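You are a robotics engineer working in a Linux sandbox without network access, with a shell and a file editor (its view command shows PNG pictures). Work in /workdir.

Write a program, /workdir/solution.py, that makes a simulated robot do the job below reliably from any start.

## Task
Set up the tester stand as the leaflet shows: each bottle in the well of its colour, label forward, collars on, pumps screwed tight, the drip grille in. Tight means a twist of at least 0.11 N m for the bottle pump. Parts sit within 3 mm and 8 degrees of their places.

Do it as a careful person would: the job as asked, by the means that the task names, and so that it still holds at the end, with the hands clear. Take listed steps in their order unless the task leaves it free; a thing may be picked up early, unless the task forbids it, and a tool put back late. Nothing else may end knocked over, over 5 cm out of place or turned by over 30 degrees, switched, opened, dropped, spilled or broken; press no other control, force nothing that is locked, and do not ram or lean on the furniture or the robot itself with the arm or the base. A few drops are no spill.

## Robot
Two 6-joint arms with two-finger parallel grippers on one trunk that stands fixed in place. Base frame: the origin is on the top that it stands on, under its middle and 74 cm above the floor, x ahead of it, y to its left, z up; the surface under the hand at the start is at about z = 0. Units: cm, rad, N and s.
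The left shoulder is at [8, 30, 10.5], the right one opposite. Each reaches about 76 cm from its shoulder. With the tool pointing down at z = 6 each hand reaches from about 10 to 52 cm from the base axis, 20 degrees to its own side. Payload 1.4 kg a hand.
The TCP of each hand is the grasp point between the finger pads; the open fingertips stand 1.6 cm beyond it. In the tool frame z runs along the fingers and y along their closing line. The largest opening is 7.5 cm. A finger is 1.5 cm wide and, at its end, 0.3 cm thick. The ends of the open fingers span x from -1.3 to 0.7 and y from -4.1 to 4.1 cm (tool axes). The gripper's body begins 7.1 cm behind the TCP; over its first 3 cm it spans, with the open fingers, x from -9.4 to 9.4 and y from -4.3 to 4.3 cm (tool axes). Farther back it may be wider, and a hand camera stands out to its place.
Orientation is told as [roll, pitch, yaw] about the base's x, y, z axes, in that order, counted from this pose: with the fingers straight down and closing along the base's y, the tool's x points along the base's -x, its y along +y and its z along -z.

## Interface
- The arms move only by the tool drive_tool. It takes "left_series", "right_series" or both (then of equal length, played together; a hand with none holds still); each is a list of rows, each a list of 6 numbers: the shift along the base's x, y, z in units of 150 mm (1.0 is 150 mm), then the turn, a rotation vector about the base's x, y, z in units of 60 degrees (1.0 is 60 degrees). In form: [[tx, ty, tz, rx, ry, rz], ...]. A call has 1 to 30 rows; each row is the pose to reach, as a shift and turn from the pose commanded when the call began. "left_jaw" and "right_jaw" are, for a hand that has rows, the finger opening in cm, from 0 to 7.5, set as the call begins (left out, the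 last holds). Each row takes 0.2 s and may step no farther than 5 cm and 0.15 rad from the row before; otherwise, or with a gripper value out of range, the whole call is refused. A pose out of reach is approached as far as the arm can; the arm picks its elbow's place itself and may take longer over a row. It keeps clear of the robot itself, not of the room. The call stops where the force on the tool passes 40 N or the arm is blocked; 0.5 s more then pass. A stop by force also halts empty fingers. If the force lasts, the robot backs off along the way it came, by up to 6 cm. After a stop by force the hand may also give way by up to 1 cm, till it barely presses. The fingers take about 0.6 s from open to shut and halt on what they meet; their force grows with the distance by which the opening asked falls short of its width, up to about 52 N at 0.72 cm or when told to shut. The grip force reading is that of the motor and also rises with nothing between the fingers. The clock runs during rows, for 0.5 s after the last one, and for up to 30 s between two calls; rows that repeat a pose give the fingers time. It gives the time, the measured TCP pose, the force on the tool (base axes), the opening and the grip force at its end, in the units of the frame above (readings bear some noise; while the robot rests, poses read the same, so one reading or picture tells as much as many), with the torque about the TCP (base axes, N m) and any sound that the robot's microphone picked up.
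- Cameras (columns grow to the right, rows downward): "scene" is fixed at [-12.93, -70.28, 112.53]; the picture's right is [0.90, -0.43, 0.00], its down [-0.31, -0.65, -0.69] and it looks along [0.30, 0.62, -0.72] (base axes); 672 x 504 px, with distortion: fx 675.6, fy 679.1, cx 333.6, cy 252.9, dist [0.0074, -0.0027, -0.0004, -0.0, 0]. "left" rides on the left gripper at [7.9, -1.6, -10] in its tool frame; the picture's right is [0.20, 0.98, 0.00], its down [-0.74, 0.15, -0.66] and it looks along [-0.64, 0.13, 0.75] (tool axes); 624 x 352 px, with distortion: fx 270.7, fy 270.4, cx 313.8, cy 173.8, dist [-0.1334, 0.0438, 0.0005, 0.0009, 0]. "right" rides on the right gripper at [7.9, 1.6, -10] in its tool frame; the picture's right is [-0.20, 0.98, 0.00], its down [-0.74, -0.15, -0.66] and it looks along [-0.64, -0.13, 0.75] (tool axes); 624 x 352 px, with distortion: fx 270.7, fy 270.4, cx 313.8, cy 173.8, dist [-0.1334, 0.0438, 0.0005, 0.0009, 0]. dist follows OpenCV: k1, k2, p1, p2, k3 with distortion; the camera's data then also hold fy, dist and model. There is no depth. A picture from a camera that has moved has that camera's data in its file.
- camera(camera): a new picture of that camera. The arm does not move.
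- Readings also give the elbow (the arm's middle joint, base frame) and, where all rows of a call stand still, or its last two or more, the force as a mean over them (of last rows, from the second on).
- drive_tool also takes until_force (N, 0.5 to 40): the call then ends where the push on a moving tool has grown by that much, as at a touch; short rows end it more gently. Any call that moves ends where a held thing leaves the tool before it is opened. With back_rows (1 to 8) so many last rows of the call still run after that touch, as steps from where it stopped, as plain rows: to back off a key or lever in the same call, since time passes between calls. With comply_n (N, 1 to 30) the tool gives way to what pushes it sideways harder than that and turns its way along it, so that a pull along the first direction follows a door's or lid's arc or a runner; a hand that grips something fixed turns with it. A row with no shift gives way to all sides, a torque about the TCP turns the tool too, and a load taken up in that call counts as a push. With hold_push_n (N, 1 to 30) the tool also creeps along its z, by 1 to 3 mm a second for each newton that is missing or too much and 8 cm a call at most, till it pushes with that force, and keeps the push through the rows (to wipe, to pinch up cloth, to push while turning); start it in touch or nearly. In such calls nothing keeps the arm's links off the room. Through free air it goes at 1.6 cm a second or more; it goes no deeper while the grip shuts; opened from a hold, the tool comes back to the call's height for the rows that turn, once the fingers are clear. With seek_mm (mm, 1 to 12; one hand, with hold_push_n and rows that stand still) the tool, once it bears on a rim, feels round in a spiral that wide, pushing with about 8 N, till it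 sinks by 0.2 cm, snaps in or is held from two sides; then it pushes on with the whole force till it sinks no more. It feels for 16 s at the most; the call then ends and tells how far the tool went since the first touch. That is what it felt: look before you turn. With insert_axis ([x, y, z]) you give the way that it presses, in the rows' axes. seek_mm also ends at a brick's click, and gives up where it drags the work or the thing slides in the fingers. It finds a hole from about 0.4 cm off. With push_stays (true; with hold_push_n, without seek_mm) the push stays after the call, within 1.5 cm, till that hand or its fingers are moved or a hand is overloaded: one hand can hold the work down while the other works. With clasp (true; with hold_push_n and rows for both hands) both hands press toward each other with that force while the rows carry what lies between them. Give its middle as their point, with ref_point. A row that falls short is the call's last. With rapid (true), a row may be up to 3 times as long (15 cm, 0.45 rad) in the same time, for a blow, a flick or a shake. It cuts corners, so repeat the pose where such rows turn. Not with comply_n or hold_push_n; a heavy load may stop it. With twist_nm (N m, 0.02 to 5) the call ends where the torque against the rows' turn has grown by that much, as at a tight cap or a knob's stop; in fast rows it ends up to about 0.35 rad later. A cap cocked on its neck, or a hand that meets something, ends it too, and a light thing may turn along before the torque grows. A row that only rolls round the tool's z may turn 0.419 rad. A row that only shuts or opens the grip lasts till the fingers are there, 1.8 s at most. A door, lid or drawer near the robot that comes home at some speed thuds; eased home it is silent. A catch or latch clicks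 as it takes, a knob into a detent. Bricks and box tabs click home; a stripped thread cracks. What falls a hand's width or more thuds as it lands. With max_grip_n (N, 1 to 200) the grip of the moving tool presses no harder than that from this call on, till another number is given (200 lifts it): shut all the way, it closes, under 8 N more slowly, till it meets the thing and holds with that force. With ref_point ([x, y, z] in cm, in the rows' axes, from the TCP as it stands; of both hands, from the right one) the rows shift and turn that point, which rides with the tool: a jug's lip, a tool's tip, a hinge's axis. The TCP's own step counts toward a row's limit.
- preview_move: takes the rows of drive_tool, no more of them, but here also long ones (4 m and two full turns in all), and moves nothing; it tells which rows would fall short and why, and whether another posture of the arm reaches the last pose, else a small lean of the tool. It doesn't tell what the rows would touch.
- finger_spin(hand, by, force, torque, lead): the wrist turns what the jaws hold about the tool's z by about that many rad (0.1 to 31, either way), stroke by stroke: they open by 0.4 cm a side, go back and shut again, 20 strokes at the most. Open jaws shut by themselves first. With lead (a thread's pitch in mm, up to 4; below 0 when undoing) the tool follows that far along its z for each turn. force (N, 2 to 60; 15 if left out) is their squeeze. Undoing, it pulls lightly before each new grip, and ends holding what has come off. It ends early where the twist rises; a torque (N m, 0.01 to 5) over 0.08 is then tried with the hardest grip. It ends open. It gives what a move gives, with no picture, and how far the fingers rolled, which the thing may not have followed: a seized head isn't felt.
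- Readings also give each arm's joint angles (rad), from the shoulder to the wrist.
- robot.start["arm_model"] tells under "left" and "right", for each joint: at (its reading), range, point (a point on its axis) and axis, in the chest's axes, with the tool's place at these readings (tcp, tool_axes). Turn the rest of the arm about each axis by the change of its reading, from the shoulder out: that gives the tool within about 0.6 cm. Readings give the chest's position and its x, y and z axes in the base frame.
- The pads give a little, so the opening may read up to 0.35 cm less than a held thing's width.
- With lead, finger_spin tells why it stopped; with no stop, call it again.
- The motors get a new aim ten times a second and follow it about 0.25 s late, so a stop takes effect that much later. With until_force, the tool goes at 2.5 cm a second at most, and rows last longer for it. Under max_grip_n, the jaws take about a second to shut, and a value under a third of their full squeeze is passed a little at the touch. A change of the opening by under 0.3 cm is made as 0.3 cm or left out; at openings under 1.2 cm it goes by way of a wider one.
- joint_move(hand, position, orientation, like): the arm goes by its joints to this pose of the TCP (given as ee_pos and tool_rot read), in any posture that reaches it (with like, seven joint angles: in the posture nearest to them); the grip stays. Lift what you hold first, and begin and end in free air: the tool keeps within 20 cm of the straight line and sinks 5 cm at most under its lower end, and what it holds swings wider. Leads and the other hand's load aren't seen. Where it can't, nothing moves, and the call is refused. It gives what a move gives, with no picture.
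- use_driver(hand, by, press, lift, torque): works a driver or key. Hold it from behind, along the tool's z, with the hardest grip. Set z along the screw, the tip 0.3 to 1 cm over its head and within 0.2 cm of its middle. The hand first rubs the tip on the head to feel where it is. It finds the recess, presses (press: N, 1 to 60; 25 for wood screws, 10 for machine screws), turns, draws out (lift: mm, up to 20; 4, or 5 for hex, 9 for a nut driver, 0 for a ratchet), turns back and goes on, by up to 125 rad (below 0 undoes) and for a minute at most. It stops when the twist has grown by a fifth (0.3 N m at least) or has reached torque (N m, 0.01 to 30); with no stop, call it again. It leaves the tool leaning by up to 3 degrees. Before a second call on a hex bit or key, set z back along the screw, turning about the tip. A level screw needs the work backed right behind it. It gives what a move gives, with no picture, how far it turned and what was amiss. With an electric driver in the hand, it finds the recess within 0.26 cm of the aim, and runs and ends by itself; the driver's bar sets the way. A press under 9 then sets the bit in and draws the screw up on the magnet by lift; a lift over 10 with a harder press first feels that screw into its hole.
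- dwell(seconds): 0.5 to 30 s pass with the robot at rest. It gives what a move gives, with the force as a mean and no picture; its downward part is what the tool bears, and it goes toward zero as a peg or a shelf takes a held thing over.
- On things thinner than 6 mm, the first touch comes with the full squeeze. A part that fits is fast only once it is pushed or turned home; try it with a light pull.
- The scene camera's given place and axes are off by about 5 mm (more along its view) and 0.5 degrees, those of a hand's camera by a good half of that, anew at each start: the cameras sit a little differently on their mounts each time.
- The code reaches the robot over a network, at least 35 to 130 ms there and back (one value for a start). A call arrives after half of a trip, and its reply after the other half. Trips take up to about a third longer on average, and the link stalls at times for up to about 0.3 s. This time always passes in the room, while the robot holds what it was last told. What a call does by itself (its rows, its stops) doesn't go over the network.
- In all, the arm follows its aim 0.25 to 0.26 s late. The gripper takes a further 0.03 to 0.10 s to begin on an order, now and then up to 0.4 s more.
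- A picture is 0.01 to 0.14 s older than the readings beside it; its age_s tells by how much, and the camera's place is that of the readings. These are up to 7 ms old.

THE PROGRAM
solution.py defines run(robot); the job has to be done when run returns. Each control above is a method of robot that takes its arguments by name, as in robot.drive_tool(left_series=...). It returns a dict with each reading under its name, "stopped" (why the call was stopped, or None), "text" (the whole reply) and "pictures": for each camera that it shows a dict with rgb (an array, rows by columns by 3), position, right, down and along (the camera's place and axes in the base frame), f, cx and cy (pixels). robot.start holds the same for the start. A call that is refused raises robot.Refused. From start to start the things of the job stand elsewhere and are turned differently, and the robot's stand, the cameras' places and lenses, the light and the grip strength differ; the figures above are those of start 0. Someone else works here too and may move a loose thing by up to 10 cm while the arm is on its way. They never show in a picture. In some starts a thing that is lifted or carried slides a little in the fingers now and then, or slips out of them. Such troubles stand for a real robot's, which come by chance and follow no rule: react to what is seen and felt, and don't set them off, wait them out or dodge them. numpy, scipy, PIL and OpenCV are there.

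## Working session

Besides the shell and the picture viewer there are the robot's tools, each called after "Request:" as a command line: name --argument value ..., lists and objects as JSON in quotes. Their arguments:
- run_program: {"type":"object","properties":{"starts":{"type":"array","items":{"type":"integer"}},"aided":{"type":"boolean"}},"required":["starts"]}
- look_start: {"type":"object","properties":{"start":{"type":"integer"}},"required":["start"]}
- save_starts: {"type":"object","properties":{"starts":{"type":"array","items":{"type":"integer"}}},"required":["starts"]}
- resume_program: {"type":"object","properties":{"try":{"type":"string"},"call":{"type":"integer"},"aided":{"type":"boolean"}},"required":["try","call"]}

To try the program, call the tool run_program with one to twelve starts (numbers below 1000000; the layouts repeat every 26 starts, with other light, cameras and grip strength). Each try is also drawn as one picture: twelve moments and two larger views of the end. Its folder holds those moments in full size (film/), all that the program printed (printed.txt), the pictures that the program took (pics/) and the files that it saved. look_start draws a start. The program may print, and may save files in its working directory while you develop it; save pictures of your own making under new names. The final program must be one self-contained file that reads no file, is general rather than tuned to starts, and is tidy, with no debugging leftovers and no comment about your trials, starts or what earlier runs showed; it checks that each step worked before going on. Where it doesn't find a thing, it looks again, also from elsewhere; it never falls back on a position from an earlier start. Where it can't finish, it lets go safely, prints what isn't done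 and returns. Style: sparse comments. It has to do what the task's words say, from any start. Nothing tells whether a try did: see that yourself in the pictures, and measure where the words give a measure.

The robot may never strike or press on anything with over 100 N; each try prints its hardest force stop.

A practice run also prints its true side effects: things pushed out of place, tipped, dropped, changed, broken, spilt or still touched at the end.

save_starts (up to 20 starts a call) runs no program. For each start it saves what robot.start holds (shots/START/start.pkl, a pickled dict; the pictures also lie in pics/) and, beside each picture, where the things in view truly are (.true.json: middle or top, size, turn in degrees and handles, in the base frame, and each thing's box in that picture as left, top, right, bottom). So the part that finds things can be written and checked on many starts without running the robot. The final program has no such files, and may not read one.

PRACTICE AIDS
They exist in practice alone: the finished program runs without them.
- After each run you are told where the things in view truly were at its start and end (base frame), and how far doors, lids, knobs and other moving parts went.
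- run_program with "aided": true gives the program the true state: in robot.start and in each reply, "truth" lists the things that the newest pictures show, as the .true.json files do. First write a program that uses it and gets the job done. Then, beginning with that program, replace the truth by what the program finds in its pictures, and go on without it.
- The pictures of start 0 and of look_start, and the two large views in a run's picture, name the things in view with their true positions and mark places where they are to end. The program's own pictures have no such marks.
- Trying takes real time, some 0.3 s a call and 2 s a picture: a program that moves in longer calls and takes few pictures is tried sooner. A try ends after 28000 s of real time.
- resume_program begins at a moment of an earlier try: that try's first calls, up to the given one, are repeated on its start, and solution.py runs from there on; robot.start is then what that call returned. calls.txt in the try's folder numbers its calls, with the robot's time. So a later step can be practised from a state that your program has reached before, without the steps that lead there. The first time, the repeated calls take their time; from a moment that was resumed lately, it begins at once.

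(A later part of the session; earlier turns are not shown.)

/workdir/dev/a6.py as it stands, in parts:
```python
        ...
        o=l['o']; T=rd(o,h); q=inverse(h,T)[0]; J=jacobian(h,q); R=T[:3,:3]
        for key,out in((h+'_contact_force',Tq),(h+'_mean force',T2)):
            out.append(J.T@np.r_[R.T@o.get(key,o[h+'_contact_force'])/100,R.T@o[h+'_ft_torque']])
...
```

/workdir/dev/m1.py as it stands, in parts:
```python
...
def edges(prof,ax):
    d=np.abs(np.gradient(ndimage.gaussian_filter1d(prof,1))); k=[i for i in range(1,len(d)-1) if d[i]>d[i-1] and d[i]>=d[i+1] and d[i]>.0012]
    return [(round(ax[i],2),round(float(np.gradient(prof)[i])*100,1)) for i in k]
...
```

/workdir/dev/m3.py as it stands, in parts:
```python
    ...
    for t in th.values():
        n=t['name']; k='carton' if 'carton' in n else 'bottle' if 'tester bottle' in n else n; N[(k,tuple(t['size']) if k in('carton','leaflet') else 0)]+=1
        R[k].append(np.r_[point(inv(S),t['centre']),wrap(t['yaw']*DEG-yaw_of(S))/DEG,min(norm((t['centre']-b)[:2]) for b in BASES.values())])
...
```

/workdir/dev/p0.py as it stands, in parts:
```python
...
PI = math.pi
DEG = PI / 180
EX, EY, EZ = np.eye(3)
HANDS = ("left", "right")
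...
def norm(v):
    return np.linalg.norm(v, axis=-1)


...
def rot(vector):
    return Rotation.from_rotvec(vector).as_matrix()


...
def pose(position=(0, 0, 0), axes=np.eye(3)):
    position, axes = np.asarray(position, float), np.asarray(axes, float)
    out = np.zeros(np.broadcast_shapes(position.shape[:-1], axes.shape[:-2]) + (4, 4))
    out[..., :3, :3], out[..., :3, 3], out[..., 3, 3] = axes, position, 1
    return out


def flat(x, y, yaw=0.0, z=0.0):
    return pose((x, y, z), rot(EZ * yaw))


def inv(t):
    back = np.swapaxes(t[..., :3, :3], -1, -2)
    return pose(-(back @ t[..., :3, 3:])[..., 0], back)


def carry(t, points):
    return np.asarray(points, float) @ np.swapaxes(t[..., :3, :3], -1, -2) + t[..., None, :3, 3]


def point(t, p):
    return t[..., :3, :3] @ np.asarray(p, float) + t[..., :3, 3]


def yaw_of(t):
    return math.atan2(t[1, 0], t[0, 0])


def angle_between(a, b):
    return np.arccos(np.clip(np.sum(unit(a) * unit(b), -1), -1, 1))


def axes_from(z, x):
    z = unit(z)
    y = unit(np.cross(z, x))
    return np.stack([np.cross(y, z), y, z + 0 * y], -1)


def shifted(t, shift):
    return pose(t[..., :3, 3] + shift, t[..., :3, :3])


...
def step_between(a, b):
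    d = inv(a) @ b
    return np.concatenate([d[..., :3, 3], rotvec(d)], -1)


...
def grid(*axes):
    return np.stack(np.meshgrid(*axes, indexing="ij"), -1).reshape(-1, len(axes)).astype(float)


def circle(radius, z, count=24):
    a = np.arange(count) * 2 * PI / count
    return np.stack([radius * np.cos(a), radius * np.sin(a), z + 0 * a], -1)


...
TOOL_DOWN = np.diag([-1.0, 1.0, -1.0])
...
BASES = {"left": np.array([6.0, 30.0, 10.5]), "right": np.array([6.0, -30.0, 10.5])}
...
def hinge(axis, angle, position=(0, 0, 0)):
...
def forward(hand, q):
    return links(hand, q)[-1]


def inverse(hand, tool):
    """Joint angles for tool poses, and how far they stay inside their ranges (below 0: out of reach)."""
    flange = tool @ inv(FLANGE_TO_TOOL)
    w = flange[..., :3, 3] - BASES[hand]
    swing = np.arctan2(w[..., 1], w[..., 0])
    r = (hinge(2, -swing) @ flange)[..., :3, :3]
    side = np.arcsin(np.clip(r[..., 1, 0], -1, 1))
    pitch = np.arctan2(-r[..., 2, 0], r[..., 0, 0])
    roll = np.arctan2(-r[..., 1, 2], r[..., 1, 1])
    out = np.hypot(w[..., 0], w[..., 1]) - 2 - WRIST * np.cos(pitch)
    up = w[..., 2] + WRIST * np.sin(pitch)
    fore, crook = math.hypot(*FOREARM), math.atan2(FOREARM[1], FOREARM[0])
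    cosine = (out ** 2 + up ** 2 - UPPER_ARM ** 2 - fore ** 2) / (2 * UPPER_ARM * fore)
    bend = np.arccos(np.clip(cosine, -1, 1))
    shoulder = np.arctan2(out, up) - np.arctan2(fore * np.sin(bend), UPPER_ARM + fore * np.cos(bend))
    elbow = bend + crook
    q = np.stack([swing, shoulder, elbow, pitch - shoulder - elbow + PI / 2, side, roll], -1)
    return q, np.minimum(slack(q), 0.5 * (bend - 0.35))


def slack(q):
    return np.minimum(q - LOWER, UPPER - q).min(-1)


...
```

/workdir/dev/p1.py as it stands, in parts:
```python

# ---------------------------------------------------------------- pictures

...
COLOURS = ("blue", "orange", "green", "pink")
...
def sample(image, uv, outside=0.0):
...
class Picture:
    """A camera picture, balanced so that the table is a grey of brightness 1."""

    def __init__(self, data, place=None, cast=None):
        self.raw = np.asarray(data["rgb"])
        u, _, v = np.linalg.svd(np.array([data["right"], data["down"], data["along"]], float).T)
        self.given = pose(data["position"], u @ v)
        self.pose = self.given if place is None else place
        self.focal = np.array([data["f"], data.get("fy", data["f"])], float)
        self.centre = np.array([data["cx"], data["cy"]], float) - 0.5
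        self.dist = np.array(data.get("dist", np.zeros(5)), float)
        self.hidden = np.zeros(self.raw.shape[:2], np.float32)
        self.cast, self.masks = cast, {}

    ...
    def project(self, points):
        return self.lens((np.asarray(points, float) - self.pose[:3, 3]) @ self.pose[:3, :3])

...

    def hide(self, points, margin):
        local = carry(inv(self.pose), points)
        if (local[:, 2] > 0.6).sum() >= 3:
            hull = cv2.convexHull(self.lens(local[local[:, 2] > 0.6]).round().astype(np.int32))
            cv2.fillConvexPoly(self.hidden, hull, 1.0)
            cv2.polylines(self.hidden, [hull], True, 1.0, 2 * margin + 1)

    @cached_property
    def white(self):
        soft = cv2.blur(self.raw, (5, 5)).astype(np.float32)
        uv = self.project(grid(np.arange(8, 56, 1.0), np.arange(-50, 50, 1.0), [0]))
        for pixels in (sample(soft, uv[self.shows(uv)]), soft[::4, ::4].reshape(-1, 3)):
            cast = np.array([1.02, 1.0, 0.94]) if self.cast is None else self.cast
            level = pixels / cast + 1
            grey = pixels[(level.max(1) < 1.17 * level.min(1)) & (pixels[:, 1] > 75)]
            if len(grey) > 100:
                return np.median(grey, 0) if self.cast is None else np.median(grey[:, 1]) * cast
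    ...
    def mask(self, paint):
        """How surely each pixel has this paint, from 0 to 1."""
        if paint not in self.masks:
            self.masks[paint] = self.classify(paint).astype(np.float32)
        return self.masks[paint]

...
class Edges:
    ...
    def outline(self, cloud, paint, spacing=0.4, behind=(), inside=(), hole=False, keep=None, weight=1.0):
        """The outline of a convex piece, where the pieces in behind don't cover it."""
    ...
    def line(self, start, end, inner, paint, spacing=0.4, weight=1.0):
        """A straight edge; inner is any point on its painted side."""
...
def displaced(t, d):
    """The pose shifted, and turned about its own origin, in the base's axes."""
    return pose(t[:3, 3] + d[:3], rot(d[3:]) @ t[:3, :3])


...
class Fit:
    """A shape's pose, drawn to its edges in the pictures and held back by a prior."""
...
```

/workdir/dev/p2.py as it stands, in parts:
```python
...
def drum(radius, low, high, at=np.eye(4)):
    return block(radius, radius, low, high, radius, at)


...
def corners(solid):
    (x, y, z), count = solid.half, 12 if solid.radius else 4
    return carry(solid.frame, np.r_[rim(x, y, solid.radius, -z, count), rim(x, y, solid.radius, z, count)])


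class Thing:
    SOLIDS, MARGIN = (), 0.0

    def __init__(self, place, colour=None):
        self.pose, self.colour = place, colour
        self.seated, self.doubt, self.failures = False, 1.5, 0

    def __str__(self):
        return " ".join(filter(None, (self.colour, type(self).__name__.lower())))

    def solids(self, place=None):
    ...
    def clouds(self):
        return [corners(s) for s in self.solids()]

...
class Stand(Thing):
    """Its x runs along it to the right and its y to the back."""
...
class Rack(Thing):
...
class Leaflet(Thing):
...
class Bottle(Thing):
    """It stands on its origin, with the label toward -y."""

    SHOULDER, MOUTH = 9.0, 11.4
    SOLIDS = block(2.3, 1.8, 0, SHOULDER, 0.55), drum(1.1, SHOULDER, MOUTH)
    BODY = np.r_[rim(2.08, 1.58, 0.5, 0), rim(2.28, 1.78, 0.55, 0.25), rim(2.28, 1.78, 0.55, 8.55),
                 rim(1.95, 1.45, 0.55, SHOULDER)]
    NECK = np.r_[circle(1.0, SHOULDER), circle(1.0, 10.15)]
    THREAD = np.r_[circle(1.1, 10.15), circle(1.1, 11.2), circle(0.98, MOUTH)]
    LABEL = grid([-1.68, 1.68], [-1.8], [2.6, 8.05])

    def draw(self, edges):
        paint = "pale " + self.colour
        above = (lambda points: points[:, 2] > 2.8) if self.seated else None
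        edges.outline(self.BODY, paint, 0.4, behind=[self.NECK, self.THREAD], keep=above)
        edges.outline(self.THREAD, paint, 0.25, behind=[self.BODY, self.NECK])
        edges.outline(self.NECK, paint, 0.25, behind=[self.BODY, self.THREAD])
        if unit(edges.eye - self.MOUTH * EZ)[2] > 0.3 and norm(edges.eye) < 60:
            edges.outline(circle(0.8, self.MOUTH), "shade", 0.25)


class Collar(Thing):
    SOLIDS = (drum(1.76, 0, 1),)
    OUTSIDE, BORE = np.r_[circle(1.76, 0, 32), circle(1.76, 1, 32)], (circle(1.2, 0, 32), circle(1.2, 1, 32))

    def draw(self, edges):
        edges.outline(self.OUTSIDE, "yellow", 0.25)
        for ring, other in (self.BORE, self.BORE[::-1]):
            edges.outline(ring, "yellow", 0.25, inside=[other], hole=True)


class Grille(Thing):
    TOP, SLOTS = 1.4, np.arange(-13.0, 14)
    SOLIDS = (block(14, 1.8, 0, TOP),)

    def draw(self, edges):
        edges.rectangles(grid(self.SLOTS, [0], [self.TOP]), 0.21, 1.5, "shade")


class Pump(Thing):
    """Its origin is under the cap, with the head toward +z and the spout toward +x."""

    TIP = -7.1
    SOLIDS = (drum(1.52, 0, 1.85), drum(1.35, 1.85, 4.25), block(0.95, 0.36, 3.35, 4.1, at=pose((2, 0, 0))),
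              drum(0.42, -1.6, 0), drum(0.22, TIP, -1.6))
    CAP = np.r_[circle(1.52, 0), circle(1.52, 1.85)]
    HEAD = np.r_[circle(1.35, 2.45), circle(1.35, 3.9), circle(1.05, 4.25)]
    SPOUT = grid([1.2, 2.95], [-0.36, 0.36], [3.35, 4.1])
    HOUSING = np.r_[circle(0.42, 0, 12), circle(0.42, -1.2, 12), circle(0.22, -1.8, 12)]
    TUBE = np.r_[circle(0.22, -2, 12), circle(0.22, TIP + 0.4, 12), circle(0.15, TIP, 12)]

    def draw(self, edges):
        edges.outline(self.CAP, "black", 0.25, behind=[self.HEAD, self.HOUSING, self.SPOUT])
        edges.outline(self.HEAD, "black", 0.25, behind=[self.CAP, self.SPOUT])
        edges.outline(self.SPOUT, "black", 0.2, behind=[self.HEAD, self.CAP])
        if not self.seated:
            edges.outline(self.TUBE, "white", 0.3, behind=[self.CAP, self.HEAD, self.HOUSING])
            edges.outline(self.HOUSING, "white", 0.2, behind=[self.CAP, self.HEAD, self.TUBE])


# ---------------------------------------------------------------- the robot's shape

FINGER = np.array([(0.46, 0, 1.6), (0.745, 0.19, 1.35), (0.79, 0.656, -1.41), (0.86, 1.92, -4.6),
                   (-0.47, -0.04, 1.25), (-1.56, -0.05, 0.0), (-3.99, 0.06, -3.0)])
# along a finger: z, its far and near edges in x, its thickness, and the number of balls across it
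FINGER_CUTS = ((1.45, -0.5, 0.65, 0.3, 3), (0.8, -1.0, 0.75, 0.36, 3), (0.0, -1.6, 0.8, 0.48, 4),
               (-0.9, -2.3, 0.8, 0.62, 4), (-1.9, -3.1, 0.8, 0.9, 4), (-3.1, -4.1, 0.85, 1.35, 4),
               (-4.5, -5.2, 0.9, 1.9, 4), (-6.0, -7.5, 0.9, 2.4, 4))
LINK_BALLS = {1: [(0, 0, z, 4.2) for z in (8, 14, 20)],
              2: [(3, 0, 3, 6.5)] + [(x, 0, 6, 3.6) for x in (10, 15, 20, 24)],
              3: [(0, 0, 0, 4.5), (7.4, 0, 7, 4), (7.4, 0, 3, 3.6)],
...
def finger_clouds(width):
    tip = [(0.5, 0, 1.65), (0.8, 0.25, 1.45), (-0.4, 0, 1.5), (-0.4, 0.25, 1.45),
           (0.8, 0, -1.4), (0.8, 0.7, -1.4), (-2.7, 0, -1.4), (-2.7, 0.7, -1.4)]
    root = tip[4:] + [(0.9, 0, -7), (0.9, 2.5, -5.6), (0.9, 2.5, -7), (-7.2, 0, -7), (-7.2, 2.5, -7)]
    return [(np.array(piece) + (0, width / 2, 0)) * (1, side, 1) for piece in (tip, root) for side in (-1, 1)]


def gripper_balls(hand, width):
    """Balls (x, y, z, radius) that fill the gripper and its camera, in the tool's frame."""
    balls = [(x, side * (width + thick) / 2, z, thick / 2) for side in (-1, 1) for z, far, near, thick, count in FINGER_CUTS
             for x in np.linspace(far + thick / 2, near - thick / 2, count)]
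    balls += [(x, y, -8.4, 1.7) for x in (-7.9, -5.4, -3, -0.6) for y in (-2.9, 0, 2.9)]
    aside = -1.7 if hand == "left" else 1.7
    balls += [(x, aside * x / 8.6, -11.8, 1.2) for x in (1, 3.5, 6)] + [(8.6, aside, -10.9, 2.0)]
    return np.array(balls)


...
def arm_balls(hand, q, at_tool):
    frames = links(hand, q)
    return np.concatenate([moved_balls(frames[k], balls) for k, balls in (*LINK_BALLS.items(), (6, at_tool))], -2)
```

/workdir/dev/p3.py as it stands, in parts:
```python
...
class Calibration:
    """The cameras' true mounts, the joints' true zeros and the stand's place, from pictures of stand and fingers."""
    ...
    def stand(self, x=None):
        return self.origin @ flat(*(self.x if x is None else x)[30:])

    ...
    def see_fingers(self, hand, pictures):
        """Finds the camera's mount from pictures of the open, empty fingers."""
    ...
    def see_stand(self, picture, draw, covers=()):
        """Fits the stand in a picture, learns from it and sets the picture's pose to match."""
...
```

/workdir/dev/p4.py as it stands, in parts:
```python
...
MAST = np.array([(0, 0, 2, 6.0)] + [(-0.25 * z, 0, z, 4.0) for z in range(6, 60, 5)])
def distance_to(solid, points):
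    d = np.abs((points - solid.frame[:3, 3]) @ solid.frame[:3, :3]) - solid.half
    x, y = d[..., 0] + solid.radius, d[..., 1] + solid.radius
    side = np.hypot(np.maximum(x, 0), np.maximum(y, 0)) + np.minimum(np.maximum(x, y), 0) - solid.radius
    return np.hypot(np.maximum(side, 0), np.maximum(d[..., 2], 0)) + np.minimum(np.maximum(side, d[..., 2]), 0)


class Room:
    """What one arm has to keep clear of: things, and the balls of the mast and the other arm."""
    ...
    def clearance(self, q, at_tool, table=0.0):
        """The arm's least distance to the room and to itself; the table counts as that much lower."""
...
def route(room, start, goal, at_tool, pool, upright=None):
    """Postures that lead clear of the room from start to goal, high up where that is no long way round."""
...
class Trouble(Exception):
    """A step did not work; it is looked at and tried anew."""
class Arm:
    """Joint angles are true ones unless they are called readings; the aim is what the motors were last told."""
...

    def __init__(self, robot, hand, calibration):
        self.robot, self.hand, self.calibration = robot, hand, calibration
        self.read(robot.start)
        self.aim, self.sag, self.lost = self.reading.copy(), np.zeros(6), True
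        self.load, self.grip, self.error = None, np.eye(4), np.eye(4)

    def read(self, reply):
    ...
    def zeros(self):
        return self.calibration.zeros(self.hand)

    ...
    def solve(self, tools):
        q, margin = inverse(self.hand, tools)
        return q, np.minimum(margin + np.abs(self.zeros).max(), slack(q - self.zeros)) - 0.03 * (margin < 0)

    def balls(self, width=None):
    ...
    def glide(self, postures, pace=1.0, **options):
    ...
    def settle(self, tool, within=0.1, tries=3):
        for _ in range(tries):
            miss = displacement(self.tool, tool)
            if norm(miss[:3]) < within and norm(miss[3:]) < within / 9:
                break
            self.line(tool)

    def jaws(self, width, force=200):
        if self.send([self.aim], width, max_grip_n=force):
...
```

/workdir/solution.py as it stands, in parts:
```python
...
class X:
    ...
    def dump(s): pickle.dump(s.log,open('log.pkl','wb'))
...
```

```bash
cd /workdir/dev; python - <<'E'
s=open('p0.py').read()
s=s.replace("def inverse(hand, tool):","def inverse(hand, tool, zeros=0.0):").replace("np.minimum(slack(q), 0.5 * (bend - 0.35))","np.minimum(slack(q - zeros), 0.5 * (bend - 0.35))")
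open('p0.py','w').write(s)
s=open('p4.py').read()
s=s.replace('''        q, margin = inverse(self.hand, tools)
        return q, np.minimum(margin + np.abs(self.zeros).max(), slack(q - self.zeros)) - 0.03 * (margin < 0)
''','''        return inverse(self.hand, tools, self.zeros)
''')
open('p4.py','w').write(s)
s=open('p1.py').read()
s=s.replace('''    def __init__(self, data, place=None, cast=None):
        self.raw = np.asarray(data["rgb"])
''','''    def __init__(self, data, camera="scene", cast=None):
        self.raw, self.camera = np.asarray(data["rgb"]), camera
''').replace('''        self.pose = self.given if place is None else place
''','''        self.pose, self.q, self.width, self.tool = self.given, np.zeros(6), 0.0, None
''')
s=s.replace('''    @cached_property
    def white(self):''','''    def hide_balls(self, balls, margin):
        for ball in balls:
            across = axes_from(ball[:3] - self.pose[:3, 3], EX + 0.3 * EY)
            if angle_between(across[:, 2], self.pose[:3, 2]) < 1.2:
                self.hide(ball[:3] + circle(1.08 * ball[3], 0, 8) @ across.T, margin)

    @cached_property
    def white(self):''')
open('p1.py','w').write(s)
s=open('p2.py').read()
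s=s.replace('''class Thing:
    SOLIDS, MARGIN = (), 0.0
''','''Grips = namedtuple("Grips", "tool width opening cost")


def leaning(turns, leans):
    """Tool axes that point down, lean toward the side away from the camera and are turned about the vertical."""
    return rot(np.outer(turns, EZ)) @ TOOL_DOWN @ rot(np.outer(leans, -EY))


def pinching(axes, x, tip):
    """Tool poses with the fingertips' pads over (x, 0) and their lowest corner at the height tip."""
    position = -axes @ (0.05, 0, 1.1) + np.outer(x, EX)
    position[:, 2] = tip - (axes[:, 2] @ np.transpose([(-0.45, 0, 1.55), (0.6, 0, 1.6), (-1.3, 0, 0.3)])).min(1)
    return pose(position, axes)


def with_openings(tool, width, cost):
    width = width + np.zeros(len(tool))
    return Grips(np.r_[tool, tool], np.r_[width, width], np.r_[width + 2.4, width + 1.1], np.r_[cost, cost + 1.5])


class Thing:
    """ENTRY is how far over its seat a part begins to go in, BACK how far the open hand stands off it."""

    SOLIDS, MARGIN, ENTRY, BACK, SQUEEZE = (), 0.0, 0.0, 4.5, 30
''')
s=s.replace('''    SHOULDER, MOUTH = 9.0, 11.4
''','''    SHOULDER, MOUTH, ENTRY, BACK = 9.0, 11.4, 2.3, 6.5
''').replace('''            edges.outline(circle(0.8, self.MOUTH), "shade", 0.25)
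''','''            edges.outline(circle(0.8, self.MOUTH), "shade", 0.25)

    def grips(self):
        turn, lean = grid(np.arange(4) * PI / 2, np.arange(-72, 73, 9) * DEG).T
        narrow = np.abs(np.sin(turn)) < 0.5
        return with_openings(pose((0, 0, 6.8), leaning(turn, lean)), np.where(narrow, 3.6, 4.6),
                             2 * (lean - 0.25) ** 2 + 0.2 * ~narrow)
''')
s=s.replace('''    SOLIDS = (drum(1.76, 0, 1),)
''','''    SOLIDS, ENTRY, SQUEEZE = (drum(1.76, 0, 1),), 2.4, 20
''').replace('''inside=[other], hole=True)
''','''inside=[other], hole=True)

    def grips(self):
        turn, lean = grid(np.arange(24) * PI / 12, np.arange(-30, 41, 10) * DEG).T
        return with_openings(pinching(leaning(turn, lean), 0 * turn, 0.15), 3.5, 2 * (lean - 0.25) ** 2)
''')
s=s.replace('''    TOP, SLOTS = 1.4, np.arange(-13.0, 14)
''','''    TOP, SLOTS, ENTRY, SQUEEZE = 1.4, np.arange(-13.0, 14), 0.75, 45
''').replace('''0.21, 1.5, "shade")
''','''0.21, 1.5, "shade")

    def grips(self):
        turn, lean, x = grid([0, PI], np.arange(-32, 33, 8) * DEG, [-4, -2, 0, 2, 4]).T
        return with_openings(pinching(leaning(turn, lean), x, 0.65), 3.6, 3 * lean ** 2 + 0.25 * x ** 2)
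''')
s=s.replace('''    TIP = -7.1
''','''    TIP, ENTRY = -7.1, 7.4
''').replace('''behind=[self.CAP, self.HEAD, self.TUBE])
''','''behind=[self.CAP, self.HEAD, self.TUBE])

    def grips(self):
        level = math.atan2(self.pose[2, 1], self.pose[2, 0])
        rolls = np.arange(-2, 3) * 10 * DEG if self.tilt > 0.5 else np.arange(-4, 5) * 20 * DEG
        side, roll, lean = grid([0, PI], rolls, np.array([-90, -78, -66, -55, 46, 55, 64, 73, 82, 91, 102]) * DEG).T
        axes = leaning(level + side + roll, lean)
        tool = pose(0.95 * EZ - axes @ (0.05, 0, 0.75), axes)
        grips = with_openings(tool, 3.04, 14 * roll ** 2 * (self.tilt > 0.5) + 1.0 * (lean < 0) + 0.5 * (np.abs(lean) - 1.2) ** 2)
        gaps = [distance_to(solid, carry(grips.tool, balls[:, :3])) - balls[:, 3]
                for balls in map(finger_balls, (3.1, 4.2, 5.4)) for solid in self.SOLIDS[2:3]]
        return Grips(*(column[np.min(gaps, (0, 2)) > 0.12] for column in grips))
''')
s=s.replace('''def gripper_balls(hand, width):
    """Balls (x, y, z, radius) that fill the gripper and its camera, in the tool's frame."""
    balls = [(x, side * (width + thick) / 2, z, thick / 2) for side in (-1, 1) for z, far, near, thick, count in FINGER_CUTS
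             for x in np.linspace(far + thick / 2, near - thick / 2, count)]
    balls += [(x, y''','''def finger_balls(width):
    """Balls (x, y, z, radius) that fill the fingers, in the tool's frame."""
    return np.array([(x, side * (width + thick) / 2, z, thick / 2) for side in (-1, 1)
                     for z, far, near, thick, count in FINGER_CUTS
                     for x in np.linspace(far + thick / 2, near - thick / 2, count)])


def gripper_balls(hand, width):
    balls = [(x, y''').replace("    return np.array(balls)\n","    return np.r_[finger_balls(width), balls]\n")
open('p2.py','w').write(s)
E
cat > p5.py <<'E'


# ---------------------------------------------------------------- the robot in its room

def posture_pool(hand, count=2500):
    """Postures spread over the space above the table, with the tool between straight down and level."""
    random = np.random.default_rng(1)
    swing, out, z, turn = (random.uniform(*ends, 12 * count) for ends in ((-2.4, 2.4), (12, 62), (14, 36), (-2.1, 2.1)))
    swing *= np.where(np.arange(len(swing)) % 2, 1.0, 0.6)
    lean = np.c_[random.normal(0, 0.35, len(z)), -random.uniform(-0.45, 1.15, len(z)), 0 * z]
    tools = hinge(2, swing, BASES[hand] * (1, 1, 0)) @ pose(np.c_[out, 0 * z, z], rot(lean) @ leaning(turn, 0 * z))
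    q, margin = inverse(hand, tools)
    return q[margin > 0.14][:count]


def in_grip(tool, place, slide, spin):
    """How a held thing may lie otherwise than thought: it slides along the pads, swings between them, spins."""
    arm = place[:3, 3] - point(tool, (0, 0, 0.6))
    sizes = np.array([0.08 + slide, 0.08, 0.08 + slide, 0.02, 0.02 + 0.35 * slide, 0.02])
    ways = [np.r_[axis, 0, 0, 0] for axis in tool[:3, :3].T] + [np.r_[np.cross(axis, arm), axis] for axis in tool[:3, :3].T]
    ways = np.c_[np.array(ways).T * sizes, np.r_[0, 0, 0, spin * place[:3, 2]]]
    return ways @ ways.T


class Rig:
    """The arms and cameras, and what is known of the things round them."""

    def __init__(self, robot):
        self.robot, self.calibration = robot, Calibration({})
        self.arms = {hand: Arm(robot, hand, self.calibration) for hand in HANDS}
        self.pools = {hand: posture_pool(hand) for hand in HANDS}
        self.stand, self.fixtures, self.things = None, [], []
        for camera, data in robot.start["pictures"].items():
            mount = Picture(data).given
            self.calibration.given[camera] = inv(self.arms[camera].shown) @ mount if camera in HANDS else mount

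    def other(self, arm):
        return self.arms["right" if arm.hand == "left" else "left"]

    def standing(self, *without):
        held = [arm.load for arm in self.arms.values()]
        return [t for t in [self.stand] + self.fixtures + self.things if t and t not in held and t not in without]

    def room(self, arm, *without, alone=False):
        other = self.other(arm)
        balls = [MAST, np.array([(*BASES[other.hand][:2], z, 6.5) for z in (3, 11)])]
        if not alone:
            balls.append(arm_balls(other.hand, other.q, other.balls()[::2] + (0, 0, 0, 1.2)))
        return Room(arm.hand, self.standing(*without), balls)

    def covers(self, *without):
        return [cloud for thing in self.standing(self.stand, *without) for cloud in thing.clouds()]

    def develop(self, camera, data):
        picture, arm = Picture(data, camera), self.arms.get(camera)
        if arm:
            reading, _ = inverse(camera, picture.given @ inv(self.calibration.given[camera]))
            arm.reading = reading if np.abs(reading - arm.reading).max() < 0.02 else arm.reading
            picture.q, picture.width, picture.pose = arm.reading, arm.width, self.calibration.mount(camera)
            for cloud in finger_clouds(arm.width):
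                picture.hide(cloud, 3)
            picture.hidden[296:] = 1
        picture.pose = self.calibration.camera(camera, picture.q)
        for each in self.arms.values():
            balls = arm_balls(each.hand, each.q, gripper_balls(each.hand, each.width)[-24:])
            picture.hide_balls(balls[:8] if each is arm else balls, 2)
            if each is not arm:
                for cloud in finger_clouds(each.width):
                    picture.hide(carry(each.tool, cloud), 4)
        return picture

    def look(self, camera):
        """A new picture; where it shows the stand, it tells where the camera and its hand truly are."""
        picture, arm = self.develop(camera, self.robot.camera(camera=camera)["pictures"][camera]), self.arms.get(camera)
        if self.stand:
            held = [carry(a.tool @ a.grip, corners(s)) for a in self.arms.values() if a.load for s in a.load.SOLIDS]
            before = self.stand.pose
            self.calibration.see_stand(picture, self.stand.draw, self.covers() + held)
            self.stand.pose = self.calibration.stand()
            for thing in self.standing(self.stand):
                thing.pose = self.stand.pose @ inv(before) @ thing.pose
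        if arm:
            picture.tool = picture.pose @ inv(self.calibration.mount(camera))
            arm.error = picture.tool @ inv(forward(camera, arm.q))
        return picture

    def see_load(self, arm, picture, slide=0.35):
        """Finds how the held thing lies in the hand; tells whether it was seen there."""
        thing, expected = arm.load, picture.tool @ arm.grip
        spin = {Pump: 0.25, Collar: 0.001}.get(type(thing), 0.01)
        spread = in_grip(picture.tool, expected, slide, spin)
        best = Fit(thing.draw, expected, [picture], spread, (12, 7, 4, 3, 2))
        if best.quality < 0.55:
            random, root = np.random.default_rng(0), np.linalg.cholesky(spread)
            tries = [Fit(thing.draw, displaced(expected, 1.3 * root @ random.normal(size=6)), [picture], 4 * spread,
                         (20, 12, 7, 4, 3, 2), expected) for _ in range(10)]
            best = max([best] + tries, key=lambda fit: fit.support)
        if best.quality < 0.25 or best.support < 8:
            return False
        arm.grip, thing.pose = inv(picture.tool) @ best.pose, best.pose
        return True

    def go(self, arm, goal, jaw=None, upright=None):
        """Takes the arm to a posture, clear of everything."""
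        balls = arm.balls() if jaw is None or abs(jaw - arm.width) < 1 else np.r_[finger_balls(jaw)[::2], arm.balls()]
        way = route(self.room(arm), arm.q, goal, balls, self.pools[arm.hand], upright)
        if way is None:
            raise Trouble(f"the {arm.hand} arm finds no free way")
        arm.error = np.eye(4)
        arm.glide(way, jaw=jaw)
E
cat > p6.py <<'E'


# ---------------------------------------------------------------- choosing grips

Plan = namedtuple("Plan", "cost arm grip opening width target")


def pick_from(grips, which):
    return Grips(*(column[which] for column in grips))


def stations(thing, tools, rise):
    """The tool at the thing, backed off it, and lifting it."""
    return np.array([tools, tools @ pose((0, 0, -thing.BACK)), shifted(tools, rise * EZ)])


def reach_costs(arm, thing, places, grips, rise, room=None):
    """What each grip costs with the thing at each place: infinite where the arm can't get there."""
    q, margin = arm.solve(stations(thing, places[:, None] @ grips.tool, rise))
    margin = np.where(np.abs(q - q[0]).max((0, 3)) < 1.0, margin.min(0), -1)
    costs = np.where(margin > 0.05, 0.12 / np.maximum(margin, 0.01) + 0.3 * np.maximum(np.abs(q[0, ..., 4]) - 0.9, 0), np.inf)
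    if room is not None:
        for opening in np.unique(grips.opening):
            i, j = np.nonzero(np.isfinite(costs) & (grips.opening == opening))
            balls = gripper_balls(arm.hand, opening)
            gap = room.clearance(q[0, i, j], balls, 0.75)
            for postures in (q[1], (q[0] + q[1]) / 2, q[2], (q[0] + q[2]) / 2):
                gap[gap > 0.1] = np.minimum(gap[gap > 0.1], room.clearance(postures[i, j][gap > 0.1], balls, 0.75))
            costs[i, j] += np.where(gap > 0.1, 0.8 / np.clip(gap, 0.1, 1.5) - 0.5, np.inf)
    return costs


def direct_plan(rig, arm, thing, place, targets, rise, without=()):
    """The best grip with which this arm takes the thing from place to one of the targets."""
    room, grips = rig.room(arm, thing, *without, alone=True), thing.grips()
    first = grips.cost + reach_costs(arm, thing, place[None], grips, LIFT, room)[0]
    best = np.argsort(first)[:min(60, np.isfinite(first).sum())]
    if len(best):
        grips = pick_from(grips, best)
        costs = first[best] + reach_costs(arm, thing, targets, grips, rise, room)
        i, j = np.unravel_index(costs.argmin(), costs.shape)
        if np.isfinite(costs[i, j]):
            return Plan(costs[i, j], arm, grips.tool[j], grips.opening[j], grips.width[j], targets[i])
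    return None


LIFT = 3.5
E
cat > e1.py <<'E'
import pickle,time
from_truth={}
def find_stand(pic):
    xs=np.arange(-5,75,.5); ys=np.arange(-65,65,.5)
    uv=pic.project(grid(xs,ys,[3.2])).reshape(len(xs),len(ys),2)
    pu=sample(pic.mask('purple'),uv); tg=sample(pic.mask('tag'),uv); best=(-1,)
    k=grid(np.arange(-19,19.1,.5),np.arange(-19,19.1,.5))
    for yaw in np.arange(-170,-10,3)*DEG:
        l=k@rot(EZ*yaw)[:2,:2]; ins=(abs(l[:,0])<16.6)&(abs(l[:,1])<6.3); out=(abs(l[:,0])<18)&(abs(l[:,1])<7.8)&~ins
        tag=(abs((l[:,0]+16.6)%8.3-4.15)<2.3)&ins&(abs(l[:,1]+.4)<.5)
        s=cv2.filter2D(pu,-1,(ins*1.-out*.5).reshape(77,77),borderType=0)+cv2.filter2D(tg,-1,(tag*4.).reshape(77,77),borderType=0)
        i,j=np.unravel_index(s.argmax(),s.shape)
        if s[i,j]>best[0]: best=(s[i,j],flat(xs[i],ys[j],yaw))
    return best[1]
np.set_printoptions(precision=3,suppress=True,linewidth=170)
def rel(T,G):
    d=step_between(G,T); return 'pos %s rot %s'%(d[:3].round(2),(d[3:]/DEG).round(1))
def refit(r,t,pic,spread):
    f=Fit(t.draw,t.pose,[pic],spread,(14,8,5,3,2),covers=r.covers(t)); print('  refit',t,'q %.2f n %.0f'%(f.quality,f.support),rel(f.pose,t.pose)); 
    if f.quality>.3: t.pose=f.pose
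def pick(r,t,plan):
    a=plan.arm; sp=[1,1,.3,.02,.02,.2] if not isinstance(t,Pump) else [1,1,.3,.2,.2,.2]
    st=lambda: stations(t,t.pose@plan.grip,LIFT)
    r.go(a,a.solve(st()[1])[0],plan.opening); refit(r,t,r.look(a.hand),sp)
    a.line(st()[0]@pose((0,0,-1.8))); refit(r,t,r.look(a.hand),sp)
    a.line(st()[0],5); print('  arrive',rel(a.tool,st()[0])); a.settle(st()[0],.15,2); print('  settle',rel(a.tool,st()[0]))
    a.jaws(0,t.SQUEEZE); print('  width',a.width,a.reply[a.hand+'_grip_force'],rel(a.tool,st()[0]))
    a.load,a.grip=t,inv(a.tool)@t.pose
    a.line(shifted(a.tool,LIFT*EZ)); print('  load',r.see_load(a,r.look(a.hand)),rel(inv(a.grip),plan.grip),'sag',a.sag)
def align(r,a,target,h,n=4,tol=.08):
    t=a.load
    for k in range(n):
        g=a.grip; pic=r.look(a.hand); ok=r.see_load(a,pic,.15); goal=shifted(target(pic),h*EZ); d=step_between(goal,t.pose)
        print('  align',ok,rel(t.pose,goal),'| grip',rel(a.grip,g),'| err',rel(a.tool,forward(a.hand,a.q)))
        if norm(d[:2])<tol and abs(d[2])<.25 and norm(d[3:])<.012 or k==n-1: break
        a.line(goal@inv(a.grip))
    return target(None)
def put(r,plan,target,rise,push=.3):
    a=plan.arm;t=a.load
    r.go(a,a.solve(shifted(target(None),rise*EZ)@inv(a.grip))[0])
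    T=align(r,a,target,rise,1); a.line(shifted(T,(t.ENTRY+.45)*EZ)@inv(a.grip)); T=align(r,a,target,t.ENTRY+.45)
    if isinstance(t,Pump):
        a.line(shifted(T,1.2*EZ)@inv(a.grip),4); T=align(r,a,target,1.2,3)
    a.line(shifted(T,-push*EZ)@inv(a.grip),3,free=False); print('  down',rel(a.tool@a.grip,T),a.reply[a.hand+'_contact_force'])
    r.see_load(a,r.look(a.hand),.15); print('  seen',rel(t.pose,T))
    a.jaws(plan.opening); a.load=None; print('  open',rel(a.tool@a.grip,T))
    a.line(a.tool@pose((0,0,-t.BACK))); t.seated=True; refit(r,t,r.look(a.hand),[.3,.3,.5,.05,.05,.05]); print('  FINAL',t,rel(t.pose,T),'in stand',rel(t.pose,r.stand.pose),a.reply['time'])
def save_state(r,name):
    rb=r.robot; r.robot=None
    for a in r.arms.values(): a.robot=None; a.reply={k:v for k,v in a.reply.items() if k!='pictures'}
    def plain(o):
        return {k:v for k,v in o.__dict__.items() if k not in('calibration','robot','skin','load')}
    pickle.dump(dict(cal=plain(r.calibration),arms={h:plain(a) for h,a in r.arms.items()},things=[(type(t).__name__,plain(t)) for t in [r.stand]+r.fixtures+r.things]),open(name,'wb'))
    r.robot=rb
    for a in r.arms.values(): a.robot=rb
def run(robot):
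    r=Rig(robot); P={c:r.develop(c,d) for c,d in robot.start['pictures'].items()}
    for h in HANDS: print(r.calibration.see_fingers(h,[P[h]]))
    r.calibration.origin=find_stand(P['scene']); r.stand=Stand(r.calibration.stand()); r.stand.colours=COLOURS
    r.look('scene'); S=r.stand.pose
    for t in robot.start['truth']['things'] if isinstance(robot.start['truth'],dict) else robot.start['truth']:
        n,c,y=t['name'],t['centre'],t['yaw']*DEG
        if 'tester bottle' in n: r.things.append(Bottle(flat(c[0],c[1],y),n.split()[0]))
        if 'collar' in n: r.things.append(Collar(flat(c[0],c[1],y)))
        if 'grille' in n: r.things.append(Grille(flat(c[0],c[1],y)))
        if 'leaflet' in n: r.fixtures.append(Leaflet(flat(c[0],c[1],y)))
        if 'pump' in n: r.things.append(Pump(flat(c[0],c[1],y,1.6))); r.things[-1].c=np.array(c)
    r.fixtures.append(Rack(S@flat(RACK,-1.5)))
    a=r.arms[HAND]; b=r.other(a); sg=1 if HAND=='left' else -1
    b.glide([b.solve(hinge(2,-sg*.5,BASES[b.hand]*(1,1,0))@pose((24,0,20),leaning([0],[.25])[0]))[0]])
    first=True
    for x,y,z,turn in((0,-8,17,0),(-7,-10,18,.7),(7,-10,18,-.7),(0,-12,16,.2)):
        T=pose(point(S,(x,y,z)),leaning([turn+yaw_of(S)+PI/2],[.2])[0]); q,m=a.solve(T)
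        if m<.05: continue
        a.glide([q]); pic=r.look(HAND); print('cal',len(r.calibration.sightings),a.zeros,rel(a.tool,forward(a.hand,a.q)))
    for p in r.things:
        if isinstance(p,Pump):
            pic=P['scene']; pic.pose=r.calibration.camera('scene',pic.q); best=None
            for az in np.arange(0,360,15)*DEG:
                for sp in(-1,1):
                    zz=np.array([np.cos(az),np.sin(az),-.05]); T=pose(p.c+1.5*zz,axes_from(zz,sp*np.cross(zz,EZ)-.1*EZ)); T[:3,3]-=.7*T[:3,0]*[1,1,0]
                    f=Fit(p.draw,T,[pic],[1,1,.2,.1,.1,.3],(5,3,2))
                    if best is None or f.support>best.support: best=f
            p.pose=best.pose; p.q=best.quality
    def do(kind,targets,rise,pred=lambda t:True,target=None):
        t0=time.time(); plans=[(direct_plan(r,a,t,t.pose,targets(t),rise),t) for t in r.things if isinstance(t,kind) and not t.seated and pred(t)]
        plans=[p for p in plans if p[0]]
        if not plans: print('no plan',kind); return
        plan,t=min(plans,key=lambda p:p[0].cost); print(t,'cost %.2f'%plan.cost,'lean %.0f'%(angle_between(plan.grip[:3,2],-EZ)/DEG),plan.opening,'%.1fs'%(time.time()-t0))
        pick(r,t,plan); base=inv(r.stand.pose)@plan.target
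        def tg(pic):
            if target is None: return r.stand.pose@base
            if pic is not None: refit(r,target[0],pic,[.1,.1,.05,.02,.02,.02])
            return pose(point(target[0].pose,target[1]*EZ),plan.target[:3,:3])
        put(r,plan,tg,rise); return t
    do(Grille,lambda t:np.array([r.stand.pose@flat(*Stand.TROUGH[:2],y,Stand.TROUGH[2]) for y in(0,PI)]),2.2)
    B=do(Bottle,lambda t:(r.stand.pose@pose(Stand.WELLS[COLOURS.index(t.colour)]))[None],4)
    ring=lambda z:np.array([flat(*point(B.pose,z*EZ)[:2],y,B.pose[2,3]+z) for y in np.arange(24)*PI/12])
    do(Collar,lambda t:ring(9.0),4,target=(B,9.0)); save_state(r,'s_collar.pkl'); print('T',a.reply['time'])
    do(Pump,lambda t:ring(11.0),9,lambda t:t.q>.35,target=(B,11.0)); save_state(r,'s_pump.pkl'); robot.camera(camera='scene')
HAND='right';RACK=39.5
E
cat > mk.sh <<'E'
#!/bin/sh
cd /workdir/dev; cat p[0-9].py > ../solution.py; for f in "$@"; do echo >> ../solution.py; echo >> ../solution.py; cat $f >> ../solution.py; done; python -m py_compile ../solution.py; rm -rf ../__pycache__
E
chmod +x mk.sh; ./mk.sh e1.py; python - <<'E'
import pickle
d=pickle.load(open('/workdir/runs/005_start1/log.pkl','rb'))
print(type([l for l in d if l['kind']=='pic'][0]['truth']))
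d=pickle.load(open('/workdir/shots/4/start.pkl','rb')); print(d.keys()); print({k:v for k,v in d['pictures']['left'].items() if k!='rgb'})
E
```

```text
<class 'list'>
dict_keys(['stopped', 'text', 'time', 'left_ee_pos', 'left_tool_rot', 'left_contact_force', 'left_ft_torque', 'left_gripper_width', 'left_grip_force', 'left_joint angles', 'left_elbow', 'right_ee_pos', 'right_tool_rot', 'right_contact_force', 'right_ft_torque', 'right_gripper_width', 'right_grip_force', 'right_joint angles', 'right_elbow', 'chest position', 'chest axes', 'pictures', 'arm_model'])
{'position': array([31.97, 27.84, 21.61]), 'right': array([-0.2077,  0.9781, -0.0097]), 'down': array([0.7451, 0.1646, 0.6463]), 'along': array([ 0.6338,  0.127 , -0.763 ]), 'f': 270.7, 'cx': 313.8, 'cy': 173.8, 'fy': 270.4, 'dist': array([-0.1334,  0.0438,  0.0005,  0.0009,  0.    ]), 'model': 'radial', 'age_s': 0.073}
```

Request:
run_program --starts '[4]' --aided true

```text
start 4: the program ran to its end; ended at 122 s after 91 calls; force stops 0; side effects: none; picture: runs/006_start4/film.png
truly, at the start (base frame, cm): blue tester bottle middle [41.4, 3.0, 5.7], turned -67.0 degrees; tester collar middle [43.7, -6.6, 0.5], turned -39.0 degrees; orange tester bottle middle [32.9, 16.9, 5.7], turned -69.0 degrees; tester collar middle [24.5, -9.8, 0.5], turned 146.0 degrees; green tester bottle middle [42.1, 14.8, 5.7], turned 31.0 degrees; tester collar middle [16.1, -17.1, 0.5], turned 4.0 degrees; pink tester bottle middle [46.1, -14.1, 5.7], turned 100.0 degrees; tester collar middle [42.9, -66.2, 0.5], turned 141.0 degrees; drip grille middle [15.1, 5.0, 0.7], turned -105.0 degrees; bottle pump middle [18.9, -56.5, 1.5], turned -106.0 degrees; bottle pump middle [20.4, -63.9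, 1.5], turned 147.0 degrees; bottle pump middle [18.5, -38.4, 1.5], turned -46.0 degrees; bottle pump middle [20.5, -48.8, 1.5], turned -103.0 degrees; leaflet middle [64.2, -35.6, 13.3], turned -90.0 degrees; sealed cotton pads carton middle [68.0, 27.0, 4.5], turned -89.0 degrees; sealed tint gloves carton middle [68.0, 55.0, 4.5], turned -82.0 degrees
truly, at the end (base frame, cm): blue tester bottle middle [32.5, -2.2, 1.8], turned 170.0 degrees; tester collar middle [43.7, -6.6, 0.5], turned -39.0 degrees; orange tester bottle middle [32.9, 16.9, 5.7], turned -69.0 degrees; tester collar middle [24.5, -9.8, 0.5], turned 146.0 degrees; green tester bottle middle [42.1, 14.8, 5.7], turned 31.0 degrees; tester collar middle [16.1, -17.1, 0.5], turned 4.0 degrees; pink tester bottle middle [46.1, -14.1, 5.7], turned 100.0 degrees; tester collar middle [42.9, -66.2, 0.5], turned 141.0 degrees; drip grille middle [15.1, 5.0, 0.7], turned -105.0 degrees; bottle pump middle [18.9, -56.5, 1.5], turned -106.0 degrees; bottle pump middle [20.4, -63.9, 1.5], turned 147.0 degrees; bottle pump middle [20.5, -48.8, 1.5], turned -103.0 degrees; small mirror middle [45.5, 67.8, 4.7], turned -110.0 degrees; leaflet middle [64.2, -35.6, 13.3], turned -90.0 degrees
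ot [  -0.    -0.  -122.1] 77.2
T 77.2
pump cost 0.67 lean 64 5.4399999999999995 0.2s
  refit pump q 0.02 n 3 pos [-0.28 -0.09 -0.27] rot [-0.2  2.7  0.1]
  refit pump q 0.02 n 3 pos [ 0.13 -0.02 -0.36] rot [-0.7 -0.5 -1.9]
  arrive pos [ 0.02  0.16 -0.22] rot [-0.4  0.2  0.1]
  settle pos [-0.    0.17 -0.18] rot [-0.4  0.  -0.2]
  width 0.0 38.6 pos [ 0.07  0.18 -0.11] rot [-0.4 -0.1 -0.5]
  load False pos [ 0.07  0.18 -0.11] rot [-0.4 -0.1 -0.5] sag [ 0.004 -0.003 -0.005  0.    -0.    -0.002]
  refit blue bottle q 0.00 n 0 pos [0. 0. 0.] rot [0. 0. 0.]
  align False pos [-52.24   4.92 -21.1 ] rot [-30.  128.  119.1] | grip pos [0. 0. 0.] rot [0. 0. 0.] | err pos [ 0. -0.  0.] rot [-0. -0. -0.]
  refit blue bottle q 0.00 n 0 pos [0. 0. 0.] rot [0. 0. 0.]
  align False pos [-52.24   4.92 -19.95] rot [-30.  128.  119.1] | grip pos [0. 0. 0.] rot [0. 0. 0.] | err pos [-0. -0. -0.] rot [ 0. -0. -0.]
  refit blue bottle q 0.00 n 0 pos [0. 0. 0.] rot [0. 0. 0.]
  align False pos [-52.24   4.92 -19.95] rot [-30.  128.  119.1] | grip pos [0. 0. 0.] rot [0. 0. 0.] | err pos [ 0. -0. -0.] rot [-0. -0. -0.]
  refit blue bottle q 0.00 n 0 pos [0. 0. 0.] rot [0. 0. 0.]
  align False pos [-52.24   4.92 -19.95] rot [-30.  128.  119.1] | grip pos [0. 0. 0.] rot [0. 0. 0.] | err pos [ 0. -0.  0.] rot [-0. -0. -0.]
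  refit blue bottle q 0.00 n 0 pos [0. 0. 0.] rot [0. 0. 0.]
  align False pos [-52.24   4.92 -19.95] rot [-30.  128.  119.1] | grip pos [0. 0. 0.] rot [0. 0. 0.] | err pos [ 0. -0.  0.] rot [-0. -0.  0.]
  refit blue bottle q 0.00 n 0 pos [0. 0. 0.] rot [0. 0. 0.]
  align False pos [-52.24   4.92 -13.3 ] rot [-30.  128.  119.1] | grip pos [0. 0. 0.] rot [0. 0. 0.] | err pos [ 0. -0. -0.] rot [ 0. -0.  0.]
  refit blue bottle q 0.00 n 0 pos [0. 0. 0.] rot [0. 0. 0.]
  align False pos [-52.24   4.92 -13.3 ] rot [-30.  128.  119.1] | grip pos [0. 0. 0.] rot [0. 0. 0.] | err pos [-0. -0. -0.] rot [ 0. -0. -0.]
  refit blue bottle q 0.00 n 0 pos [0. 0. 0.] rot [0. 0. 0.]
  align False pos [-52.24   4.92 -13.3 ] rot [-30.  128.  119.1] | grip pos [0. 0. 0.] rot [0. 0. 0.] | err pos [ 0. -0. -0.] rot [-0. -0. -0.]
  down pos [ 0.05  0.07 -0.3 ] rot [0.1 0.4 0.5] [-0.3, 0.5, -0.1]
  seen pos [-52.24   4.92 -12.1 ] rot [-30.  128.  119.1]
  open pos [ 0.12  0.08 -0.32] rot [-0.1  0.6  0.8]
  refit pump q 0.00 n 0 pos [0. 0. 0.] rot [0. 0. 0.]
  FINAL pump pos [-52.24   4.92 -12.1 ] rot [-30.  128.  119.1] in stand pos [ 37.45 -15.2    1.43] rot [ 95.4  10.1 -13.7] 121.8
```

```bash
cd /workdir; head -42 runs/006_start4/printed.txt | cut -c1-190; ls runs/006_start4/pics | grep png | tr '\n' ' '
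```

```text
True
True
cal 0 [0. 0. 0. 0. 0. 0.] pos [ 0. -0. -0.] rot [ 0. -0.  0.]
cal 0 [0. 0. 0. 0. 0. 0.] pos [-0. -0. -0.] rot [ 0. -0. -0.]
cal 0 [0. 0. 0. 0. 0. 0.] pos [ 0.  0. -0.] rot [-0. -0. -0.]
no plan <class '<run_path>.Grille'>
blue bottle cost 1.01 lean 27 7.0 0.1s
  refit blue bottle q 0.77 n 93 pos [-1.02  0.5   0.37] rot [0.2 1.5 2. ]
  refit blue bottle q 0.58 n 54 pos [ 0.48  0.14 -0.34] rot [ 0.8 -0.4 -4.9]
  arrive pos [-0.29 -0.08 -0.22] rot [-0.1 -0.4  0.5]
  settle pos [-0.17 -0.2  -0.09] rot [ 0.3 -0.3  0.3]
  width 4.57 28.8 pos [ 0.24 -0.36  0.22] rot [0.7 0.5 0.4]
  load True pos [-1.3  -0.01 -1.71] rot [1.4 1.4 3.8] sag [ 0.001  0.009 -0.016  0.002  0.001  0.002]
  align True pos [ 0.36 -0.1  -0.6 ] rot [ 0.4 -0.7 -1.9] | grip pos [ 0.07  0.16 -0.26] rot [ 1.3 -0.4 -1.5] | err pos [-0. -0. -0.] rot [0. 0. 0.]
  align True pos [-0.13 -0.04  0.14] rot [ 0.1 -0.  -0.5] | grip pos [ 0.02  0.06 -0.09] rot [ 0.1 -0.  -0.8] | err pos [ 0. -0. -0.] rot [0. 0. 0.]
  align True pos [-0.07 -0.12  0.02] rot [-0.7  0.1 -0.3] | grip pos [ 0.01 -0.04  0.07] rot [-0.4  0.  -0.6] | err pos [ 0. -0. -0.] rot [ 0. -0.  0.]
  align True pos [ 0.08 -0.05 -0.14] rot [-1.1 -0.6 -0.4] | grip pos [-0.01 -0.11  0.14] rot [-1.1  0.1 -0.2] | err pos [ 0. -0. -0.] rot [ 0. -0.  0.]
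  align True pos [ 0.25  0.05 -0.68] rot [ 0.3 -0.8 -0.3] | grip pos [ 0.02  0.11 -0.15] rot [ 0.9 -0.1 -0.4] | err pos [-0. -0. -0.] rot [-0.  0. -0.]
  down pos [0.24 0.19 1.81] rot [ 1.6  0.6 -0. ] [-1.2, 0.3, 10.5]
  seen pos [0.25 0.27 1.64] rot [2.9 0.5 0.4]
  open pos [-0.56  0.43  0.56] rot [2.5 1.7 1. ]
  refit blue bottle q 0.02 n 2 pos [-0.17  0.02 -0.3 ] rot [-0.6 -3.5  0.1]
  FINAL blue bottle pos [6.93 0.05 1.64] rot [2.9 0.6 4.3] in stand pos [-12.05   3.03   2.54] rot [2.9 0.5 0.4] 47.8
collar cost 1.43 lean 30 5.9 0.2s
  refit collar q 0.00 n 0 pos [0. 0. 0.] rot [0. 0. 0.]
  refit collar q 0.00 n 0 pos [0. 0. 0.] rot [0. 0. 0.]
  arrive pos [ 0.07  0.07 -0.13] rot [-0.   0.1 -0.2]
  settle pos [-0.02 -0.1  -0.05] rot [-0.1 -0.1 -0.4]
  width 0.0 12.1 pos [-0.   -0.08 -0.02] rot [-0.3 -0.2 -0.2]
  load False pos [-0.   -0.08 -0.02] rot [-0.3 -0.2 -0.2] sag [ 0.004 -0.003 -0.001  0.002 -0.004  0.012]
  refit blue bottle q 0.00 n 0 pos [0. 0. 0.] rot [0. 0. 0.]
  align False pos [  7.63  -9.45 -15.53] rot [ -0.  -0. -93.] | grip pos [0. 0. 0.] rot [0. 0. 0.] | err pos [-0. -0. -0.] rot [0. 0. 0.]
  refit blue bottle q 0.00 n 0 pos [0. 0. 0.] rot [0. 0. 0.]
  align False pos [  7.63  -9.45 -14.38] rot [ -0.  -0. -93.] | grip pos [0. 0. 0.] rot [0. 0. 0.] | err pos [ 0. -0. -0.] rot [-0.  0. -0.]
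  refit blue bottle q 0.00 n 0 pos [0. 0. 0.] rot [0. 0. 0.]
  align False pos [  7.63  -9.45 -14.38] rot [ -0.  -0. -93.] | grip pos [0. 0. 0.] rot [0. 0. 0.] | err pos [-0.  0. -0.] rot [-0. -0.  0.]
  refit blue bottle q 0.00 n 0 pos [0. 0. 0.] rot [0. 0. 0.]
  align False pos [  7.63  -9.45 -14.38] rot [ -0.  -0. -93.] | grip pos [0. 0. 0.] rot [0. 0. 0.] | err pos [-0. -0. -0.] rot [-0. -0. -0.]
  refit blue bottle q 0.00 n 0 pos [0. 0. 0.] rot [0. 0. 0.]
  align False pos [  7.63  -9.45 -14.38] rot [ -0.  -0. -93.] | grip pos [0. 0. 0.] rot [0. 0. 0.] | err pos [ 0.  0. -0.] rot [ 0. -0.  0.]
  down pos [ 0.17 -0.18 -0.74] rot [-0.6 -0.7  0.1] [1.8, 0.1, 1.0]
  seen pos [  7.63  -9.45 -11.53] rot [ -0.  -0. -93.]
000_left.png 000_right.png 000_scene.png 001_scene.png 004_right.png 007_right.png 009_right.png 012_right.png 014_right.png 021_right.png 024_right.png 026_right.png 028_right.png 031_right.png 033_right.png 036_right.png 040_right.png 043_right.png 045_right.png 051_right.png 054_right.png 056_right.png 058_right.png 060_right.png 063_right.png 065_right.png 069_right.png 073_right.png 076_right.png 083_right.png 087_right.png 090_right.png 092_right.png 094_right.png 096_right.png 099_right.png 101_right.png 103_right.png 105_right.png 109_right.png 110_scene.png 
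```

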